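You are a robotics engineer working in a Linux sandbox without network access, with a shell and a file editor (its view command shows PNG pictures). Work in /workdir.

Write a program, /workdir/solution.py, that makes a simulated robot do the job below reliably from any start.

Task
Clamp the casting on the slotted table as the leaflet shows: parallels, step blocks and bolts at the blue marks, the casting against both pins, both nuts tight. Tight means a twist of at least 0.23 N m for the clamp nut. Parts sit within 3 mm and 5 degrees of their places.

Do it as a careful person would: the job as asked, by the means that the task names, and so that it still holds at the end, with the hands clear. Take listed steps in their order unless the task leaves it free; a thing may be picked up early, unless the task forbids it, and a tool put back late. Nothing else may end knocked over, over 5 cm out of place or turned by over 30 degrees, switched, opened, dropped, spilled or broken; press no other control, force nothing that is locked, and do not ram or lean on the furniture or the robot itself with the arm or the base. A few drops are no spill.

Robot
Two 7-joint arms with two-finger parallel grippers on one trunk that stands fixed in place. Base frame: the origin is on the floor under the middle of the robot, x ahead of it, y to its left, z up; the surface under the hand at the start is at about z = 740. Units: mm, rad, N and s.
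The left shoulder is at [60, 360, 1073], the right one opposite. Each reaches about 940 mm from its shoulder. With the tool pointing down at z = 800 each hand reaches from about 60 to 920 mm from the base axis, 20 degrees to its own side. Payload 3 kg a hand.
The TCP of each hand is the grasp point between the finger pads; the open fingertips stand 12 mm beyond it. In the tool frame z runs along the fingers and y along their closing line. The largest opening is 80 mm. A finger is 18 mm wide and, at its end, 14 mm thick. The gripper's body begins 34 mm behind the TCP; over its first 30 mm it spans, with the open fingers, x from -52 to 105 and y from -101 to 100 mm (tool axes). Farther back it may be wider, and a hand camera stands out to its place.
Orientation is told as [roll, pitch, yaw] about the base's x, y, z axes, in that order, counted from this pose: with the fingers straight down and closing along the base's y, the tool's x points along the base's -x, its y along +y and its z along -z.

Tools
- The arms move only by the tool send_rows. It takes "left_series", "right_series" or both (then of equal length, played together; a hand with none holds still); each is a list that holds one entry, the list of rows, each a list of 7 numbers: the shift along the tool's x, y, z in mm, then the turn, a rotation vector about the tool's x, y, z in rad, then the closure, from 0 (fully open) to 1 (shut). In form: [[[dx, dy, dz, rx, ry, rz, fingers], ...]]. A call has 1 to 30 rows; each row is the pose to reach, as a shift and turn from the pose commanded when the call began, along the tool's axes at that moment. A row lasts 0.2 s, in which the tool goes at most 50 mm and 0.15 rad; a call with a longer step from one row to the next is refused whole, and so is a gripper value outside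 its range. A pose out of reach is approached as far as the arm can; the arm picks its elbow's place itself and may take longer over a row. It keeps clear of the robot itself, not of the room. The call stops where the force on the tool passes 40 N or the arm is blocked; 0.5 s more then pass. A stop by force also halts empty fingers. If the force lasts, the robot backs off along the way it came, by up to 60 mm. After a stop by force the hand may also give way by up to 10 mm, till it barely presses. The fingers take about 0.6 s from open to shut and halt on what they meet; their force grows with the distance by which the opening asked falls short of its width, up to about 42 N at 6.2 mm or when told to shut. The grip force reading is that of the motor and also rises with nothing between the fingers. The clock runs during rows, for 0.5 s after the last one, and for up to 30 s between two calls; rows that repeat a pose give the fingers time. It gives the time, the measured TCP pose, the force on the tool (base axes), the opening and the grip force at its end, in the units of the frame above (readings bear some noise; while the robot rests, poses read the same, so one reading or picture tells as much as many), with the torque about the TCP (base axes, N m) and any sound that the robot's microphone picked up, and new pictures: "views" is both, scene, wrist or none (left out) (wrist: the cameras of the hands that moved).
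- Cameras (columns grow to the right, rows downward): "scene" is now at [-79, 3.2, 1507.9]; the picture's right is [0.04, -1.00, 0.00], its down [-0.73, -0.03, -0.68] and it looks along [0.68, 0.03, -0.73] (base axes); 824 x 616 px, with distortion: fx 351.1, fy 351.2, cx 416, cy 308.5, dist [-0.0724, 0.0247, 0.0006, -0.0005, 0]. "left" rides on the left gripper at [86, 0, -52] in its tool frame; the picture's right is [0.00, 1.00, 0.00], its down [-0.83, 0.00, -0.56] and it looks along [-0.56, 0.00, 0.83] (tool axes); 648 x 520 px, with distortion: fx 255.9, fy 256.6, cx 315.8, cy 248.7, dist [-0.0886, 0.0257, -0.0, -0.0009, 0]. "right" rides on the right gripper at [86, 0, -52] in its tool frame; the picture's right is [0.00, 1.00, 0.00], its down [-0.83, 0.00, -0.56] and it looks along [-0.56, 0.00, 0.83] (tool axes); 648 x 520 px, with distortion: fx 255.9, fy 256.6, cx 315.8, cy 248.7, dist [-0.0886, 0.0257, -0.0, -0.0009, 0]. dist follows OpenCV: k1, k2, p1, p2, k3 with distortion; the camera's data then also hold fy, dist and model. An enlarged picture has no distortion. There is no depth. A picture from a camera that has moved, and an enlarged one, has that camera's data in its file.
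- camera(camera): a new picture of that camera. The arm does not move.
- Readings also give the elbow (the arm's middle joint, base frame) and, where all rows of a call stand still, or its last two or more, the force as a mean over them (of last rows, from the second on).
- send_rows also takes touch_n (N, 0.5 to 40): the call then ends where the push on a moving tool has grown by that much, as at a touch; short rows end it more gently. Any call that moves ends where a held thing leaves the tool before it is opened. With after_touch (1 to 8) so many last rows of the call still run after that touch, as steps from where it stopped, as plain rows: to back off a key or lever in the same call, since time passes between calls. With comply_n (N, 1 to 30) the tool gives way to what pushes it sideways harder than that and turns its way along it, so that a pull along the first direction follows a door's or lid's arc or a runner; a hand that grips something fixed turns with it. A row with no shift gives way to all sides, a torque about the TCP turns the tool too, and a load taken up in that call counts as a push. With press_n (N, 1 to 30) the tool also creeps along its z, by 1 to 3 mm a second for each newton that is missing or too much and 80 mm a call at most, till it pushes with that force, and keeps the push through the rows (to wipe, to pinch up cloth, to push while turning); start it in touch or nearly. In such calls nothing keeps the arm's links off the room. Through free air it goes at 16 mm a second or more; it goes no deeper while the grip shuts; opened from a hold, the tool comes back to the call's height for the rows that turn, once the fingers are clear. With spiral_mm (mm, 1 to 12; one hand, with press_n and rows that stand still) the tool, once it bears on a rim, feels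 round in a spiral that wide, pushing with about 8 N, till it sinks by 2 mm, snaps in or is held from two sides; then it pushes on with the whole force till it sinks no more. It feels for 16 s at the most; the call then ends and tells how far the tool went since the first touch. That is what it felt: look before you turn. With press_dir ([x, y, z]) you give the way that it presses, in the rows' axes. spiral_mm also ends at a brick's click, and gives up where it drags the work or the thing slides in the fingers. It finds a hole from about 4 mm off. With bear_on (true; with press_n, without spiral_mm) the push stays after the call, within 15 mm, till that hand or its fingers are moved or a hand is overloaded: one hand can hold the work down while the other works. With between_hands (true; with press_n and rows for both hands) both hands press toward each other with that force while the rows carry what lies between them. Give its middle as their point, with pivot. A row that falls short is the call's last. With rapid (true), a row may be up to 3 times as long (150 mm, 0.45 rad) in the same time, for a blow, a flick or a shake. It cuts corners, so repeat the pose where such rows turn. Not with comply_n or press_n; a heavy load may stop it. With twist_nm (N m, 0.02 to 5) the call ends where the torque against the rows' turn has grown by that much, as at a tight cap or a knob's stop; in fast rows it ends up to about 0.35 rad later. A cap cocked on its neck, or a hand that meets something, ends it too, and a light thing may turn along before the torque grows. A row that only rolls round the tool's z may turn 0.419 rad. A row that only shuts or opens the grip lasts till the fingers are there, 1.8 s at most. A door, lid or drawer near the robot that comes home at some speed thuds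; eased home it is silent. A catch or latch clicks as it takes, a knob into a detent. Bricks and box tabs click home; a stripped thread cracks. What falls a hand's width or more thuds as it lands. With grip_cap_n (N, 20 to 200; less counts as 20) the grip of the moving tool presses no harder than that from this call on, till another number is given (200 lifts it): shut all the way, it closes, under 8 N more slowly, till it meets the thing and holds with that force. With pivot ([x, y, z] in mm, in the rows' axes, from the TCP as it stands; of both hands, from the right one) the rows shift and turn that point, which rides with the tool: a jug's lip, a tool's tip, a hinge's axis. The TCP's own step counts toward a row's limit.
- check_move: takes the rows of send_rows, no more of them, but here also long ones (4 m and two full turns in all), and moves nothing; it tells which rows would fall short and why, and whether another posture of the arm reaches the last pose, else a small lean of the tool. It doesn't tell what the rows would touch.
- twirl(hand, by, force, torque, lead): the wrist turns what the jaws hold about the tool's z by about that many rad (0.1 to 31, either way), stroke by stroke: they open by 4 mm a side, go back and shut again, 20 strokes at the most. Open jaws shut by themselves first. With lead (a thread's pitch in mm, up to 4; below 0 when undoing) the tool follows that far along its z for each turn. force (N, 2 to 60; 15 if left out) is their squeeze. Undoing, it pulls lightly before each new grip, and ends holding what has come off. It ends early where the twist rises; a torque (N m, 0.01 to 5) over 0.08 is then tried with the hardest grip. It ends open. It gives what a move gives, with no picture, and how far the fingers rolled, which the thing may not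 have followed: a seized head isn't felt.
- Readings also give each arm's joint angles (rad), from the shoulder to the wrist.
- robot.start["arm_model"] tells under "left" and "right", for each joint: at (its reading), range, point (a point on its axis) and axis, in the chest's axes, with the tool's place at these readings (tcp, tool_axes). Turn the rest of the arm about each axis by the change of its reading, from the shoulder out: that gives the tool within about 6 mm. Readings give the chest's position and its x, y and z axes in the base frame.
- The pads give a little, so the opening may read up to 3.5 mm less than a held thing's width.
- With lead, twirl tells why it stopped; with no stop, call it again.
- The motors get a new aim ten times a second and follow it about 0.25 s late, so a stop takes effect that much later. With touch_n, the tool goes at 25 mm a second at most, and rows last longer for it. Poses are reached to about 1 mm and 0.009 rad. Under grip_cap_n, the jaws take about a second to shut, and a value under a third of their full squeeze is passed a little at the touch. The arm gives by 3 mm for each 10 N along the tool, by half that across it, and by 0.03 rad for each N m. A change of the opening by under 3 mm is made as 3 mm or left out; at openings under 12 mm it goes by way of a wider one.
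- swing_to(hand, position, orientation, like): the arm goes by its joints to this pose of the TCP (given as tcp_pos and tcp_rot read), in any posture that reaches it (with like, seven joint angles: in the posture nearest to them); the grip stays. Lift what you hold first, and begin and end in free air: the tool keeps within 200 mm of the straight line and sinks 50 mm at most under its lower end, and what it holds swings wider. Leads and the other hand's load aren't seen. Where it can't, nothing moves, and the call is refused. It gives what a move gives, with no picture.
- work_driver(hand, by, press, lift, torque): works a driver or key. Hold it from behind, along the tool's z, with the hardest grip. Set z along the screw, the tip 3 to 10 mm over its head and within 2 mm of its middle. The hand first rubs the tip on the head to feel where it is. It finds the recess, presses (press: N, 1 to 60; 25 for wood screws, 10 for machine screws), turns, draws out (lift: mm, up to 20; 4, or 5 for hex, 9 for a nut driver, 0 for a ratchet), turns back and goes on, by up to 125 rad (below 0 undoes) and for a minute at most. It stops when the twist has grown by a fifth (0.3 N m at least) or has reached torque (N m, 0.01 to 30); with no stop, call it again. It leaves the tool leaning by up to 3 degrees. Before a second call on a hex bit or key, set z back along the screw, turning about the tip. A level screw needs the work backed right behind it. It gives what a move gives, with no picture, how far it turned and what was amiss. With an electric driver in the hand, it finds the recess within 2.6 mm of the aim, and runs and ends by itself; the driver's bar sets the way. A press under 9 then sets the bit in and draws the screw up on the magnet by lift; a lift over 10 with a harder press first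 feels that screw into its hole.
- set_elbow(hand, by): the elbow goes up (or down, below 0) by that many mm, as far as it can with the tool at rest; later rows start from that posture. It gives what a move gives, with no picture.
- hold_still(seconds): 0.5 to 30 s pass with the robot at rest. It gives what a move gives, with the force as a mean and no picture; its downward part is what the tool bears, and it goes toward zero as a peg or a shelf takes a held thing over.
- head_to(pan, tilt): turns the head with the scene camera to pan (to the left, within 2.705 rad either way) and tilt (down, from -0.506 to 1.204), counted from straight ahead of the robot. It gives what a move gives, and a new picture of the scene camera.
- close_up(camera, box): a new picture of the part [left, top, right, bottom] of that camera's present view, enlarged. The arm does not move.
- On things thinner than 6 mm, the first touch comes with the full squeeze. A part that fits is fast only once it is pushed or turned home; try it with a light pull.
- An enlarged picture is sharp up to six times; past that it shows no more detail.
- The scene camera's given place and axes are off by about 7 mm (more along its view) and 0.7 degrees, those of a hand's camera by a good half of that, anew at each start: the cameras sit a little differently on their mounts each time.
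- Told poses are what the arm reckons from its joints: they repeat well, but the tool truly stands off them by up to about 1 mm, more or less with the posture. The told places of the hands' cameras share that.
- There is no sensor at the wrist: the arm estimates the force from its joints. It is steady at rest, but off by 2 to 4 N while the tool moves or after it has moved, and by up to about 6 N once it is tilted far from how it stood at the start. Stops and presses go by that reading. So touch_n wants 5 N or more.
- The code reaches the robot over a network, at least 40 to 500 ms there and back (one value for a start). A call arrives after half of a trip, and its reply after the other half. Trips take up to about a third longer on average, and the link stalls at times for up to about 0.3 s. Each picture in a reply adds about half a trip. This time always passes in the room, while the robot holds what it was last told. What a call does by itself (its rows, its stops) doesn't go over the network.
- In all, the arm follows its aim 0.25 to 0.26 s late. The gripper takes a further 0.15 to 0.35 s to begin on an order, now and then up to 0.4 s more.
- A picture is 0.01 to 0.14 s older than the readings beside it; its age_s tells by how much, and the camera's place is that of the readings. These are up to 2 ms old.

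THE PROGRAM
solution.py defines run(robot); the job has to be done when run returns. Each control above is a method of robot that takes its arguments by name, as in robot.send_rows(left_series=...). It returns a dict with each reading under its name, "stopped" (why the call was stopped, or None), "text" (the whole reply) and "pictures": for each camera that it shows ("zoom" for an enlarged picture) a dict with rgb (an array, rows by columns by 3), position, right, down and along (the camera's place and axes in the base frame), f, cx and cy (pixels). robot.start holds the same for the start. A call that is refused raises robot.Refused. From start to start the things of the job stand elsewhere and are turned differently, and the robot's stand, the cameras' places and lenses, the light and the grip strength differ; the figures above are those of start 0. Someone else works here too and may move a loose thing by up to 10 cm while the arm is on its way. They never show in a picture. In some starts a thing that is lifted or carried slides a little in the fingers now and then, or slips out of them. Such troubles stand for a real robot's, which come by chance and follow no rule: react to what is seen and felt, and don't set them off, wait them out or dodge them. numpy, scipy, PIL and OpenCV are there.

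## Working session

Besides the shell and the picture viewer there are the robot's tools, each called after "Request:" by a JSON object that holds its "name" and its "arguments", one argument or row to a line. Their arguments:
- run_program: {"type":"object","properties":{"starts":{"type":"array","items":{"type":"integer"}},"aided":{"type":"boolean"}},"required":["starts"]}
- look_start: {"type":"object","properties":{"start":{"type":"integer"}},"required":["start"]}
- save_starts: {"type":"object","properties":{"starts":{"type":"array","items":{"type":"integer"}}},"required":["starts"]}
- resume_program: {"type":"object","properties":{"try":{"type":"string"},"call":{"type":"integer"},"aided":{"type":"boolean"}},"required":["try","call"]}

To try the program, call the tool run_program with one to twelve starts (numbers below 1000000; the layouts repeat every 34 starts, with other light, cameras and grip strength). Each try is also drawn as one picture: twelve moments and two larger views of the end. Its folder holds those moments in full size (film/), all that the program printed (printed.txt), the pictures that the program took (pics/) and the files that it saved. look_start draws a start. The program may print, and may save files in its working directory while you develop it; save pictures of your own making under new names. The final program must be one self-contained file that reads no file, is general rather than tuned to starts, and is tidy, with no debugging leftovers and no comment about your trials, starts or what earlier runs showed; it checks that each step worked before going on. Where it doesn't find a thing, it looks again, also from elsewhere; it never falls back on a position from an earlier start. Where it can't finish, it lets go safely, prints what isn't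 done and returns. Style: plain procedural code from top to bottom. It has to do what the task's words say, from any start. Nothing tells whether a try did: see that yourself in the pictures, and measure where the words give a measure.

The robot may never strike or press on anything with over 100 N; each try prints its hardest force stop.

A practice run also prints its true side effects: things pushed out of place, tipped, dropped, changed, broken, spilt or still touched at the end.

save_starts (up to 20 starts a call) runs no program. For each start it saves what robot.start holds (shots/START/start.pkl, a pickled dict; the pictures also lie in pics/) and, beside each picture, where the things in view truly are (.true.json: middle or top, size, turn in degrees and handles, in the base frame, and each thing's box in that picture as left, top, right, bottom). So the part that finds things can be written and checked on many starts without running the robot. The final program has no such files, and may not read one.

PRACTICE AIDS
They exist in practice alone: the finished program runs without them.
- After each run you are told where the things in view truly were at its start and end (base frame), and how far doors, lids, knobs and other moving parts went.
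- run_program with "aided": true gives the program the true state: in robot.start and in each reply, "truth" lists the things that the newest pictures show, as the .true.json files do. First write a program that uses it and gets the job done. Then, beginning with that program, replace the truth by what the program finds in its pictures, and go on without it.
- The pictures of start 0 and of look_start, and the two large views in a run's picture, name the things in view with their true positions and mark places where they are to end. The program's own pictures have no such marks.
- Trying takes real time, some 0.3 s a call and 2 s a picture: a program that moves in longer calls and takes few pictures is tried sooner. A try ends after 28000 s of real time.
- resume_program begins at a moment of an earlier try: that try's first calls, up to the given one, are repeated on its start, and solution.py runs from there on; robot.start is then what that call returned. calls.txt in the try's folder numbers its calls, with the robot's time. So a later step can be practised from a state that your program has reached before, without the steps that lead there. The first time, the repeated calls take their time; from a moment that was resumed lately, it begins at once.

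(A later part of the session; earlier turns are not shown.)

```bash
cd /workdir && cat src/50_job.py
```

```text
# ---------------------------------------------------------------- keeping track of the bench

def centre_of(part):
    return apply(part.pose, SHAPES[part.kind].centre)


def add_part(kind, pose, grade):
    job.parts.append(Record(kind=kind, pose=pose, grade=grade, step=None, tight=None))


def forget(part):
    job.parts = [other for other in job.parts if other is not part]


def loose_parts():
    return [part for part in job.parts if not part.step]


def missing_kinds(grade=0.55):
    """A kind for each part that has not been seen this well."""
    sure = [part.kind for part in job.parts if part.step or part.grade > grade]
    return [kind for kind in SHAPES for _ in range(2 - (kind == "casting") - sure.count(kind))]


def in_full_view(part, view):
    points, eye = apply(part.pose, SHAPES[part.kind].points), view.camera[:3, 3]
    clear = in_picture(view, project(view, points))
    for shape, pose, margin in in_the_way(view, table_and_parts(part)):
        clear &= ~hidden_by(shape, apply(inv(pose), points), apply(inv(pose), eye), margin)
    return clear.mean() > 0.65


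def take_stock(views, focus=None):
    """Bring the list of loose parts up to date with these views; a doubtful part may prove to be of another kind."""
    for view in views:
        mark_foreground(view)
    for part in loose_parts():
        if part is not focus and not all(in_full_view(part, view) for view in views):
            continue
        others = table_and_parts(part)
        spots = centre_of(part)[:2] + np.mgrid[-15:15.1:2.5, -15:15.1:2.5].reshape(2, -1).T
        if part is focus:
            offers = [(part.kind, *search_part(part.kind, views, spots, others, [part.pose]))]
        else:
            offers = [(part.kind, *fit_part(part.kind, part.pose, views, others))]
        if offers[0][2] < 0.75:
            offers += [(kind, *search_part(kind, views, spots, others)) for kind in dict.fromkeys(missing_kinds())]
        kind, pose, grade = max(offers, key=lambda offer: offer[2] + 0.05 * (offer[0] == part.kind))
        part.kind, part.pose, part.grade = kind, settled(kind, pose, views[-1]), grade
        if grade < 0.4:
            forget(part)
    for kind, pose, grade in find_parts(views, missing_kinds(0.72), parts_about()):
        add_part(kind, settled(kind, pose, views[-1]), grade)


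def survey(point, swing=0):
    """Take stock of a wide piece of the bench, once it is known where the tray on that side is."""
    hand, side = nearer_hand(point), "left" if point[1] > job.table[1, 3] else "right"
    views = look_at(hand, point, 440, 260, [(swing - 15 * HANDS[hand], 82), (swing + 20 * HANDS[hand], 58)])
    note_bench(views)
    find_tray(side, views)
    if side in job.trays:
        take_stock(views)


def beside_table(x, y):
    return job.table[:3, 3] + [x - 15, y, -30]


def get_bearings():
    """Find the table, calibrate the hand cameras on it, then find the leaflet, the trays and the parts."""
    for hand in HANDS:
        park(hand)
    for pan, tilt in ((0.0, 0.82), (0.25, 0.9), (-0.25, 0.75)):
        table, score = table_from_marks(make_view(command("head_to", pan=pan, tilt=tilt)["pictures"]["scene"], "scene"))
        if score < 0.15:
            continue
        job.table = table
        views = [view for hand in HANDS
                 for view in look_at(hand, table[:3, 3], 250, 115, [(0, 45), (-55, 60), (55, 60)])]
        if calibrate_cameras(views):
            break
    else:
        raise Trouble("the slotted table was not found")
    learn_mat_colour(views)
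    for hand in reversed(HANDS):
        if job.leaflet is None:
            find_leaflet(look_at(hand, beside_table(245, 0), 520, 300, [(0, 55)])[0])
        for swing in (0, 35, -35):
            if hand not in job.trays:
                survey(beside_table(0, 300 * HANDS[hand]), swing)


def nearer_hand(point):
    return min(HANDS, key=lambda hand: norm(point - job.shoulders[hand]) - 60 * (hand == job.working))


def look_closely(part):
    hand = nearer_hand(centre_of(part))
    return look_at(hand, centre_of(part), 210, 85, [(40 * HANDS[hand], 52), (-30 * HANDS[hand], 66)])


def find_loose_part(kind, side):
    """A part of this kind, seen from close by: one that lies on the table, or else one from this side of it."""
    places = ((0, 300), (-85, 0), (0, -300), (0, 0), (130, 0), (0, 550), (0, -550), (-200, 250), (-200, -250))
    looks = [(x, y * side, swing) for swing in (0, 50) for x, y in places]
    for _ in range(30):
        offers = [part for part in loose_parts() if part.kind == kind]
        if offers:
            part = max(offers, key=lambda part: on_table(centre_of(part)) + min(part.grade, 0.6)
                       + 0.1 * np.tanh(side * (part.pose[1, 3] - job.table[1, 3]) / 200))
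            point = centre_of(part)
            take_stock(look_closely(part), part)
            for part in loose_parts():
                if part.kind == kind and norm(centre_of(part) - point) < 20:
                    return part
        elif looks:
            x, y, swing = looks.pop(0)
            if x or y:
                survey(beside_table(x, y), swing)
            else:
                inspect_table(swing)
    raise Trouble(f"no {kind} was found")


# ---------------------------------------------------------------- taking and setting down

def in_slot(part):
    return part.kind == "bolt" and on_table(part.pose[:3, 3]) and part.pose[2, 2] > 0.95 and part.pose[2, 3] < job.table[2, 3] - 10


def pick_up(part, plan):
    """Check from above that the part is still there, take it and lift it."""
    hand, shape, others = plan.hand, SHAPES[part.kind], table_and_parts(part)
    set_fingers(hand, plan.opening)
    travel(hand, shift(z=45) @ part.pose @ plan.tool)
    view = picture_of(hand, centre_of(part), shape.radius + 20)
    pose, share = fit_shape(shape, part.pose, [view], (2, 1.5, 1, 1), (1, 1, 0.5, 1, 1, 1.5),
                            others=lambda view: in_the_way(view, others))
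    if share < 0.35:
        raise Trouble(f"the {part.kind} is not where it was")
    part.pose = settled(part.kind, pose, view)
    for height, step in ((24, 10), (12, 4), (0, 2.5)):
        if feel(hand, shift(z=height) @ part.pose @ plan.tool, step, 8):
            raise Trouble(f"the fingers met something at the {part.kind}")
    set_fingers(hand, 0)
    if not -3.8 < opening_of(hand) - plan.width < 1.5:
        set_fingers(hand, plan.opening)
        raise Trouble(f"the fingers did not close on the {part.kind}")
    job.held, job.grip, job.hold = part, plan, inv(plan.tool)
    if not in_slot(part) and feel(hand, shift(z=25) @ tool_of(hand), 3.0, 15):
        let_go(hand)
        raise Trouble(f"the {part.kind} did not come free")


def measure_hold(view):
    """Find how the held part sits in the fingers; it may have slid since it was taken."""
    shape, axes = SHAPES[job.held.kind], view.tool[:3, :3]
    tilted = [view.tool @ turn("y", tilt) @ job.hold for tilt in np.arange(-30, 30.1, 2)]
    slides = np.mgrid[-12:12.1:0.8, -0.8:0.9:0.8, -8:16.1:0.8].reshape(3, -1).T @ axes.T
    fingers = in_the_way(view, margin=0.3)
    starts = [view.tool @ job.hold] + likely_poses(shape, tilted, slides, view, fingers, 8)
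    fits = [fit_shape(shape, start, [view], reaches, (0.7, 0.5, 0.7, 0.5, 1.5, 0.5), axes, lambda _: fingers)
            for start in starts for reaches in ((1.2, 1, 0.7, 0.5), (3, 2, 1.2, 0.7, 0.5))]
    pose, share = max(fits, key=lambda fit: fit[1] - np.minimum(misplacement(job.held.kind, fit[0], starts[0]), 4)
                      @ [0.008, 0.005])
    if share < 0.4:
        raise Trouble(f"the {job.held.kind} cannot be made out in the fingers")
    job.hold = inv(view.tool) @ pose
    view.load = [(shape, pose)]
    return share


def measure_table(views):
    """The motion that takes the table from where it is reckoned to be to where these views show it."""
    others = parts_about()
    table, share = fit_shape(TABLE, job.table, views, (2.5, 2, 1.5, 1, 0.7), (1.5, 1.5, 1, 0.3, 0.3, 0.5),
                             others=lambda view: in_the_way(view, others))
    if share < 0.35:
        raise Trouble("the table is not where it was")
    return table @ inv(job.table)


def held_pose(hand):
    return tool_of(hand) @ job.hold


def carry(hand, pose, step=5.0, touch=8.0):
    """Move the held part straight to a pose; tells whether it met something."""
    return feel(hand, pose @ inv(job.hold), step, touch)


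def line_up(hand, pose):
    """Bring the held part exactly to a pose in free air."""
    for height in (3.0, 1.5, 0.5, 0.0):
        if carry(hand, shift(z=height) @ pose):
            raise Trouble(f"the {job.held.kind} met something")
        if height < 2 and norm((held_pose(hand) - pose)[:2, 3]) < 0.2:
            break


def lower(hand, goal, step=0.7):
    """Lower the held part till it touches; gives its height above the goal."""
    carry(hand, shift(z=-6) @ goal, step, 6.0)
    return held_pose(hand)[2, 3] - goal[2, 3]


def let_go(hand, gap=4.0):
    """Open the fingers by so much on each side of the held part."""
    job.held.pose = held_pose(hand)
    job.held = None
    set_fingers(hand, job.grip.width + 2 * gap)


def hover_over(hand, goal, height):
    """Hold the part above its goal, and give the goal as the hand's camera shows it."""
    travel(hand, shift(z=height) @ goal @ inv(job.hold))
    view = picture_of(hand, apply(goal, SHAPES[job.held.kind].centre) + [0, 0, height / 2], 55)
    measure_hold(view)
    return measure_table([view]) @ goal, view


def set_down(hand, goal, gap=4.0):
    """Stand the held part on what is under its goal."""
    line_up(hand, shift(z=3) @ goal)
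    if lower(hand, goal) > 3:
        raise Trouble(f"something is under the {job.held.kind}")
    let_go(hand, gap)


def stop_over(part):
    """Take a part to a free spot, where it is out of the way and nearer to upright."""
    plan = plan_stopover(part)
    pick_up(part, plan)
    travel(plan.hand, shift(z=20) @ plan.goal @ inv(job.hold))
    measure_hold(picture_of(plan.hand, apply(held_pose(plan.hand), SHAPES[part.kind].centre), 50))
    set_down(plan.hand, plan.goal)
    rise(plan.hand, 45)


def put_aside(hand):
    """Stand the held part on a free spot, the way up that it was to go."""
    part, heights = job.held, grown(height_map(furniture() + parts_about()), 2)
    attitude = pose_of(axes=job.grip.goal[:3, :3])
    foot = apply(attitude, SHAPES[part.kind].corners)[:, 2].min()
    goals = [shift(*spot) @ turn("z", yaw) @ shift(z=-foot) @ attitude for spot in free_spots(part) for yaw in range(0, 360, 30)]
    for goal in sorted(goals, key=lambda goal: strain(hand, goal @ inv(job.hold))):
        tool = goal @ inv(job.hold)
        if headroom(heights, apply(tool, hand_points(job.grip.width + 19))) > -8 and within_reach(hand, [tool]):
            travel(hand, shift(z=35) @ tool)
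            break
    lower(hand, shift(z=-200) @ held_pose(hand), 2.0)
    let_go(hand)


# ---------------------------------------------------------------- seeing whether parts sit in their places

def misplacement(kind, pose, goal):
    """How far a part is from its goal, in mm and degrees."""
    shape = SHAPES[kind]
    poses = np.array(lookalikes(kind, pose))
    turns = angle_between(poses[:, :3, 2], goal[:3, 2])
    if kind not in ROUND:
        turns = np.maximum(turns, angle_between(poses[:, :3, 0], goal[:3, 0]))
    return norm(apply(pose, shape.centre) - apply(goal, shape.centre)), turns.min()


def sits_in_place(part, step, views, slack=0.0):
    """Measure a part near a step's place against the table as the same views show it, and judge it."""
    shape, others, local = SHAPES[part.kind], table_and_parts(part), measure_table(views)
    seated = min(lookalikes(part.kind, local @ job.table @ step.pose), key=lambda pose: norm(pose - part.pose))
    turned = [turned_about(seated, apply(seated, shape.centre), turn("z", yaw))
              for yaw in ([0] if part.kind in ROUND else range(-12, 13, 3))]
    shifts = np.mgrid[-12:12.1, -12:12.1, 0:1].reshape(3, -1).T
    starts = [seated] + likely_poses(shape, turned, shifts, views[0], in_the_way(views[0], others), 3)
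    fits = [fit_shape(shape, start, views, reaches, (2, 2, 0.2, 0.3, 0.3, 3), others=lambda view: in_the_way(view, others))
            for start in starts for reaches in ((3, 2, 1.5, 1, 0.7), (1, 1, 0.7))]
    pose, share = max(fits, key=lambda fit: fit[1] - 0.015 * min(misplacement(part.kind, fit[0], seated)[0], 5))
    if share < 0.4:
        return False
    part.pose = inv(local) @ pose
    distance, angle = misplacement(part.kind, pose, seated)
    return distance < LIMITS.get(part.kind, 2.2) + slack and angle < 3.2 + 2 * slack


def check_placed(hand, part, step):
    """Rise from a part that was let go, and see whether it sits in its place."""
    rise(hand, 45)
    return sits_in_place(part, step, [picture_of(hand, centre_of(part), 60)])


def lying_on(step):
    """The parts that have to come off, the topmost last, before a step can be done again."""
    above = [part for part in job.parts if part.step and part.kind == NEXT_LAYER.get(step.kind)
             and part.step.pose[1, 3] * step.pose[1, 3] >= 0]
    return above + [higher for part in above for higher in lying_on(part.step)]


def look_at_table(swing):
    """Views of the whole table. If it has moved, what is on it has moved along, and it is looked at again."""
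    for _ in range(2):
        views = look_at(job.working, job.table[:3, 3] + 20 * UP, 290, 150, [(swing - 35, 55), (swing + 35, 55)])
        others = parts_about()
        fits = [fit_shape(TABLE, start, views, reaches, (8, 8, 0.01, 0.01, 0.01, 3),
                          others=lambda view: in_the_way(view, others))
                for start in (job.table, table_from_marks(views[0])[0]) if start is not None
                for reaches in ((2, 1.5, 1), (10, 6, 4, 2, 1.5, 1))]
        table, share = max(fits, key=lambda fit: fit[1])
        if share < 0.4:
            break
        for part in job.parts:
            if on_table(centre_of(part)):
                part.pose = table @ inv(job.table) @ part.pose
        moved, job.table = norm((table - job.table)[:3, 3]), table
        if moved < 15:
            break
    return views


def inspect_table(swing=0):
    """Look the table over: has a part left its place, has a lost one fallen on it?"""
    views = look_at_table(swing)
    for part in [part for part in job.parts if part.step]:
        above = lying_on(part.step)
        if above and part.kind not in ("casting", "block", "strap"):
            continue
        if not (sits_in_place(part, part.step, views, 0.5) or sits_in_place(part, part.step, look_closely(part), 0.5)):
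            print(f"The {part.step.name} seems to be out of its place.")
            if all(other.kind != "nut" for other in [part] + above):
                part.step, part.grade = None, 0.5
    take_stock(views)
    for kind in dict.fromkeys(missing_kinds()):
        if found := find_on_table(kind, views):
            add_part(kind, *found)


# ---------------------------------------------------------------- putting each kind of part in its place

def feel_into_place(hand, goal, mouth):
    """Start the held part into a hole, or over a bolt, that it meets at the height of mouth above the goal."""
    line_up(hand, shift(z=mouth + 2) @ goal)
    if carry(hand, shift(z=mouth - 5) @ goal, 0.5, 6.0):
        down = -tool_of(hand)[2, :3]
        command("send_rows", **rows_for(hand, [tool_of(hand)] * 5), press_n=8, spiral_mm=2.5, press_dir=down.tolist())
        goal = shift(*(held_pose(hand) - goal)[:2, 3]) @ goal
    return goal


def place_block(hand, goal, step):
    set_down(hand, hover_over(hand, goal, 14)[0])


def place_parallel(hand, goal, step):
    """Opening fingers spring wide, so beside the other parallel it is set down short and pushed into place."""
    part, inward = job.held, -job.table[:3, 0] * np.sign(step.pose[0, 3])
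    goal, _ = hover_over(hand, goal, 14)
    if job.grip.width > 12 or not any(other.step for other in job.parts):
        return set_down(hand, goal)
    set_down(hand, shift(*-8 * inward) @ goal, 2.0)
    distance = (goal - part.pose)[:3, 3] @ inward
    gap = (opening_of(hand) - 10) / 2
    start = tool_of(hand)
    for reach in (distance - 1, distance + gap, distance):
        feel(hand, shift(*reach * inward) @ start, 1.0, 8)
    part.pose = shift(*distance * inward) @ part.pose


def place_pin(hand, goal, step):
    goal, _ = hover_over(hand, goal, 26)
    if lower(hand, feel_into_place(hand, goal, 12), 1.0) > 2.5:
        raise Trouble("the pin does not go into its hole")
    let_go(hand)


def place_casting(hand, goal, step):
    """Set the casting down just short of the pins, then push it against them with the near finger."""
    forward = job.table[:3, 0]
    set_down(hand, shift(*-1.2 * forward) @ hover_over(hand, goal, 24)[0])
    start = tool_of(hand)
    if not feel(hand, shift(*14 * forward) @ start, 0.5, 6):
        raise Trouble("the casting does not come up against the pins")
    move(hand, shift(*forward) @ start)


def enter_slot(hand, goal, step):
    """Feel the table's top with the held bolt's head, then slide the head into the slot from the front."""
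    forward, outward = job.table[:3, 0], job.table[:3, 1] * np.sign(step.pose[1, 3])
    on_top = shift(*(-55 * forward + 22 * outward + 19 * UP))
    goal, _ = hover_over(hand, on_top @ goal, 12)
    line_up(hand, shift(z=2.5) @ goal)
    height = lower(hand, goal, 0.4)
    if abs(height) > 2.5:
        raise Trouble("the bolt does not meet the table's top")
    goal = shift(z=height + 0.75) @ inv(on_top) @ goal
    mouth = shift(*-84 * forward) @ goal
    carry(hand, shift(z=6) @ held_pose(hand))
    carry(hand, shift(z=25) @ mouth)
    for side, up in ((0, 0), (0, 0.5), (0, -0.5), (0.6, 0), (-0.6, 0)):
        offset = shift(*(side * outward + up * UP))
        line_up(hand, offset @ mouth)
        if not carry(hand, shift(*18 * forward) @ offset @ mouth, 1.0, 7.0) and not carry(hand, offset @ goal, 3.0, 14.0):
            return
        carry(hand, offset @ mouth, 3.0, 20.0)
    raise Trouble("the bolt does not go into its slot")


def place_bolt(hand, goal, step):
    """Slide the bolt to its mark, from the front or from where it stands in its slot."""
    forward = job.table[:3, 0]
    if in_slot(job.held):
        carry(hand, shift(*forward * ((goal - job.held.pose)[:3, 3] @ forward)) @ held_pose(hand), 2.0, 14.0)
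    else:
        enter_slot(hand, goal, step)
    let_go(hand)


def over_bolt(hand, goal):
    """Look at the bolt past the held part; gives the goal as seen, and the way from there to the bolt's top."""
    bolt = min((part for part in job.parts if part.kind == "bolt" and part.step), key=lambda part: norm(centre_of(part) - goal[:3, 3]))
    mouth = apply(bolt.pose, [0, 0, 87])[2] - goal[2, 3]
    tool = goal @ inv(job.hold)
    overhang = np.max((apply(goal, SHAPES[job.held.kind].corners) - centre_of(bolt)) @ tool[:3, 0])
    aside = shift(*-unit(tool[:3, 0] * [1, 1, 0]) * max(0.0, overhang - 10))
    seen, view = hover_over(hand, aside @ goal, mouth + 14)
    local = seen @ inv(aside @ goal)
    others = table_and_parts(bolt)
    pose, share = fit_shape(SHAPES["bolt"], local @ bolt.pose, [view], (3, 2, 1.5, 1, 0.7, 0.5), (1.5, 0.7, 0.1, 0.3, 0.3, 0.1),
                            job.table[:3, :3], lambda view: in_the_way(view, others))
    if share < 0.25:
        raise Trouble("the bolt is not where it was")
    goal = local @ goal
    return goal, np.r_[(apply(pose, [0, 0, 87]) - goal[:3, 3])[:2], mouth]


def place_strap(hand, goal, step):
    goal, top = over_bolt(hand, goal)
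    forward = job.table[:3, 0]
    if lower(hand, feel_into_place(hand, shift(*forward * (top @ forward)) @ goal, top[2]), 1.0) > 2.5:
        raise Trouble("the strap does not go down over the bolt")
    let_go(hand)


def place_washer(hand, goal, step):
    """The fingertips reach below the washer, so it is let go before they touch the strap."""
    goal, top = over_bolt(hand, goal)
    goal = feel_into_place(hand, shift(*top[:2]) @ goal, top[2])
    if carry(hand, shift(z=3.5) @ goal, 1.0, 6.0) and held_pose(hand)[2, 3] > goal[2, 3] + 6:
        raise Trouble("the washer does not go down over the bolt")
    let_go(hand)


def place_nut(hand, goal, step):
    """Set the nut on its bolt, turn it back a little, then forward, and try it with a light pull."""
    goal, top = over_bolt(hand, goal)
    line_up(hand, shift(*top + 2 * UP) @ goal)
    if abs(lower(hand, shift(*top) @ goal, 0.5) + 0.8) > 2.5:
        raise Trouble("the nut does not meet the bolt's top")
    start, axis = tool_of(hand), held_pose(hand)[:3, 3]
    follow(hand, [turned_about(start, axis, turn("z", angle)) for angle in range(6, 61, 6)])
    follow(hand, [shift(z=-PITCH * angle / 360) @ turned_about(start, axis, turn("z", 60 - angle))
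                  for angle in range(6, 181, 6)], twist_nm=0.7)
    start = tool_of(hand)
    if not feel(hand, shift(z=9) @ start, 0.5, 7):
        raise Trouble("the nut has not caught the thread")
    move(hand, start)
    nut = job.held
    let_go(hand)
    nut.pose = shift(*top[:2] / 2) @ goal


def stroke(hand, start, angle, step, twist):
    """Grip the nut anew and turn it by an angle; tells whether the twist grew by so much on the way.

    The open hand makes the first degrees, so that the wrist's own friction does not count as twist.
    """
    move(hand, start @ turn("z", -5))
    move(hand, start)
    set_fingers(hand, 0)
    if not 24 < opening_of(hand) < 30:
        set_fingers(hand, 38)
        forget(slack_nuts()[0])
        raise Trouble("the nut is not on its bolt")
    stopped = roll(hand, angle, step, twist_nm=twist)
    set_fingers(hand, 38)
    roll(hand, -angle_between(tool_of(hand)[:3, 0], start[:3, 0]), 22)
    return stopped


def tighten(nut):
    """Run a nut down, stroke by stroke, till it stands the twist that is asked."""
    hand, point = job.working, nut.pose[:3, 3] + 18 * UP
    start = shift(*point) @ turn("z", bearing(point - job.shoulders[hand]) - 45 * HANDS[hand] + 85) @ POINTING_DOWN
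    set_fingers(hand, 38)
    if norm(tool_of(hand)[:3, 3] - point) > 15:
        travel(hand, shift(z=25) @ start)
    tight = any(stroke(hand, start, 170, 15, TWIST) and all(stroke(hand, start, 45, 1.5, TWIST) for _ in range(2))
                for _ in range(20))
    if not check_placed(hand, nut, nut.step) and not tight:
        nut.step = None
        raise Trouble("the nut does not go down its bolt")
    nut.tight = tight


# ---------------------------------------------------------------- the job

# The leaflet's steps: a kind of part, its place on the table, and how it gets there.
STEPS = [Record(kind=kind, name=name, pose=pose, place=place) for kind, name, pose, place in (
    ("parallel", "back parallel", shift(14.3) @ turn("z", 90), place_parallel),
    ("parallel", "front parallel", shift(-14.3) @ turn("z", 90), place_parallel),
    ("pin", "right pin", shift(33, -30, -12), place_pin),
    ("pin", "left pin", shift(33, 30, -12), place_pin),
    ("casting", "casting", shift(0, 0, 18) @ turn("z", 90), place_casting),
    ("bolt", "left bolt", shift(0, 60, -19), place_bolt),
    ("bolt", "right bolt", shift(0, -60, -19), place_bolt),
    ("block", "right step block", shift(-12, -99), place_block),
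    ("block", "left step block", shift(-12, 99), place_block),
    ("strap", "left strap", shift(0, 69, 42) @ turn("z", 90), place_strap),
    ("strap", "right strap", shift(0, -69, 42) @ turn("z", -90), place_strap),
    ("washer", "right washer", shift(0, -60, 55), place_washer),
    ("washer", "left washer", shift(0, 60, 55), place_washer),
    ("nut", "right nut", shift(0, -60, 60), place_nut),     # first: its twist draws the casting toward the pins
    ("nut", "left nut", shift(0, 60, 60), place_nut))]
NEXT_LAYER = {"parallel": "casting", "pin": "casting", "casting": "strap", "bolt": "strap", "block": "strap",
              "strap": "washer", "washer": "nut"}
LIMITS = {"bolt": 1.7, "washer": 3.0, "nut": 3.0}       # the bolt sets the place of strap, washer and nut


def do_step(step):
    """Bring a part to a step's place; one that lies badly is first put down in a better way."""
    park(job.working)
    part = find_loose_part(step.kind, np.sign(step.pose[1, 3]) or -1)
    goal = job.table @ step.pose
    distance, angle = misplacement(part.kind, part.pose, goal)
    if step.kind == "nut" and distance < 9 and angle < 4:
        part.step, part.pose = step, goal
    elif step.kind != "casting" and distance < 4 and angle < 5 and sits_in_place(part, step, look_closely(part)):
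        part.step = step
    else:
        spare = shift(z=2.5 * (step.kind == "washer"))
        plan = plan_move(part, lookalikes(step.kind, spare @ goal), final=True)
        if plan is None:
            return stop_over(part)
        pick_up(part, plan)
        step.place(plan.hand, inv(spare) @ plan.goal, step)
        if step.kind != "nut" and not check_placed(plan.hand, part, step):
            raise Trouble(f"the {step.name} does not sit in its place")
        part.step = step


def steps_left():
    return [step for step in STEPS if not any(part.step is step for part in job.parts)]


def slack_nuts():
    return [part for part in job.parts if part.kind == "nut" and part.step and part.tight is None]


def go_on():
    """Do the next thing: tighten a nut, clear what is in the next step's way, or take that step."""
    if slack_nuts():
        return tighten(slack_nuts()[0])
    step = steps_left()[0]
    for part in lying_on(step):
        part.step, part.grade = None, 0.6
    strays = [part for part in loose_parts() if on_table(centre_of(part)) and not in_slot(part)]
    if [part.kind for part in strays] in ([], [step.kind]):
        return do_step(step)
    part = max(strays, key=lambda part: centre_of(part)[2])
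    take_stock(look_closely(part), part)
    if any(part is other for other in job.parts):
        stop_over(part)


def release():
    """Put down what the working hand holds, and get it clear."""
    hand = job.working
    if job.held and not feel(hand, shift(z=30) @ tool_of(hand), 3.0, 15):
        put_aside(hand)
    elif job.held:
        let_go(hand)
    rise(hand, 45)


def work():
    """Go through the steps. After a mishap, see how things lie now and carry on from there."""
    mishap, failures, inspected = None, 0, False
    for _ in range(70):
        try:
            if mishap is not None:
                release()
                survey(np.r_[np.clip(mishap[:2], (450, -500), (800, 500)), BENCH_Z])
                inspect_table()
                mishap = None
            elif steps_left() or slack_nuts():
                go_on()
                failures, inspected = 0, False
            elif inspected:
                return
            else:
                inspect_table()
                inspected = True
        except Trouble as trouble:
            print(f"Mishap: {trouble}.")
            mishap, failures = tool_of(job.working)[:3, 3], failures + 1
            if failures == 5:
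                break
    raise Trouble("too many mishaps")


def begin(robot):
    start = robot.start
    job.robot, job.readings, job.working = robot, start, "right"
    job.closure = {hand: 0.0 for hand in HANDS}
    job.table = job.leaflet = job.held = None
    job.bench = np.zeros(MAP_SIZE, np.uint8)
    job.parts, job.trays, job.mount_error, job.mat_colour, job.wood_colour = [], {}, {}, {}, {}
    chest = pose_of(start["chest position"], np.transpose(start["chest axes"]))
    job.shoulders = {hand: apply(chest, start["arm_model"][hand]["point"][1]) for hand in HANDS}
    job.mounts = {hand: inv(tool_of(hand)) @ make_view(start["pictures"][hand], hand).told for hand in HANDS}


def run(robot):
    begin(robot)
    try:
        get_bearings()
        work()
    except Trouble as trouble:
        print(f"Giving up: {trouble}.")
    try:
        release()
        park(job.working)
    except Trouble as trouble:
        print(f"The hand is not clear: {trouble}.")
    undone = [f"the {step.name} is not in its place" for step in steps_left()]
    undone += [f"the {part.step.name} may not be tight" for part in job.parts
               if part.kind == "nut" and part.step and not part.tight]
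    print("Not done: " + "; ".join(undone) + "." if undone else "The casting is clamped.")
```

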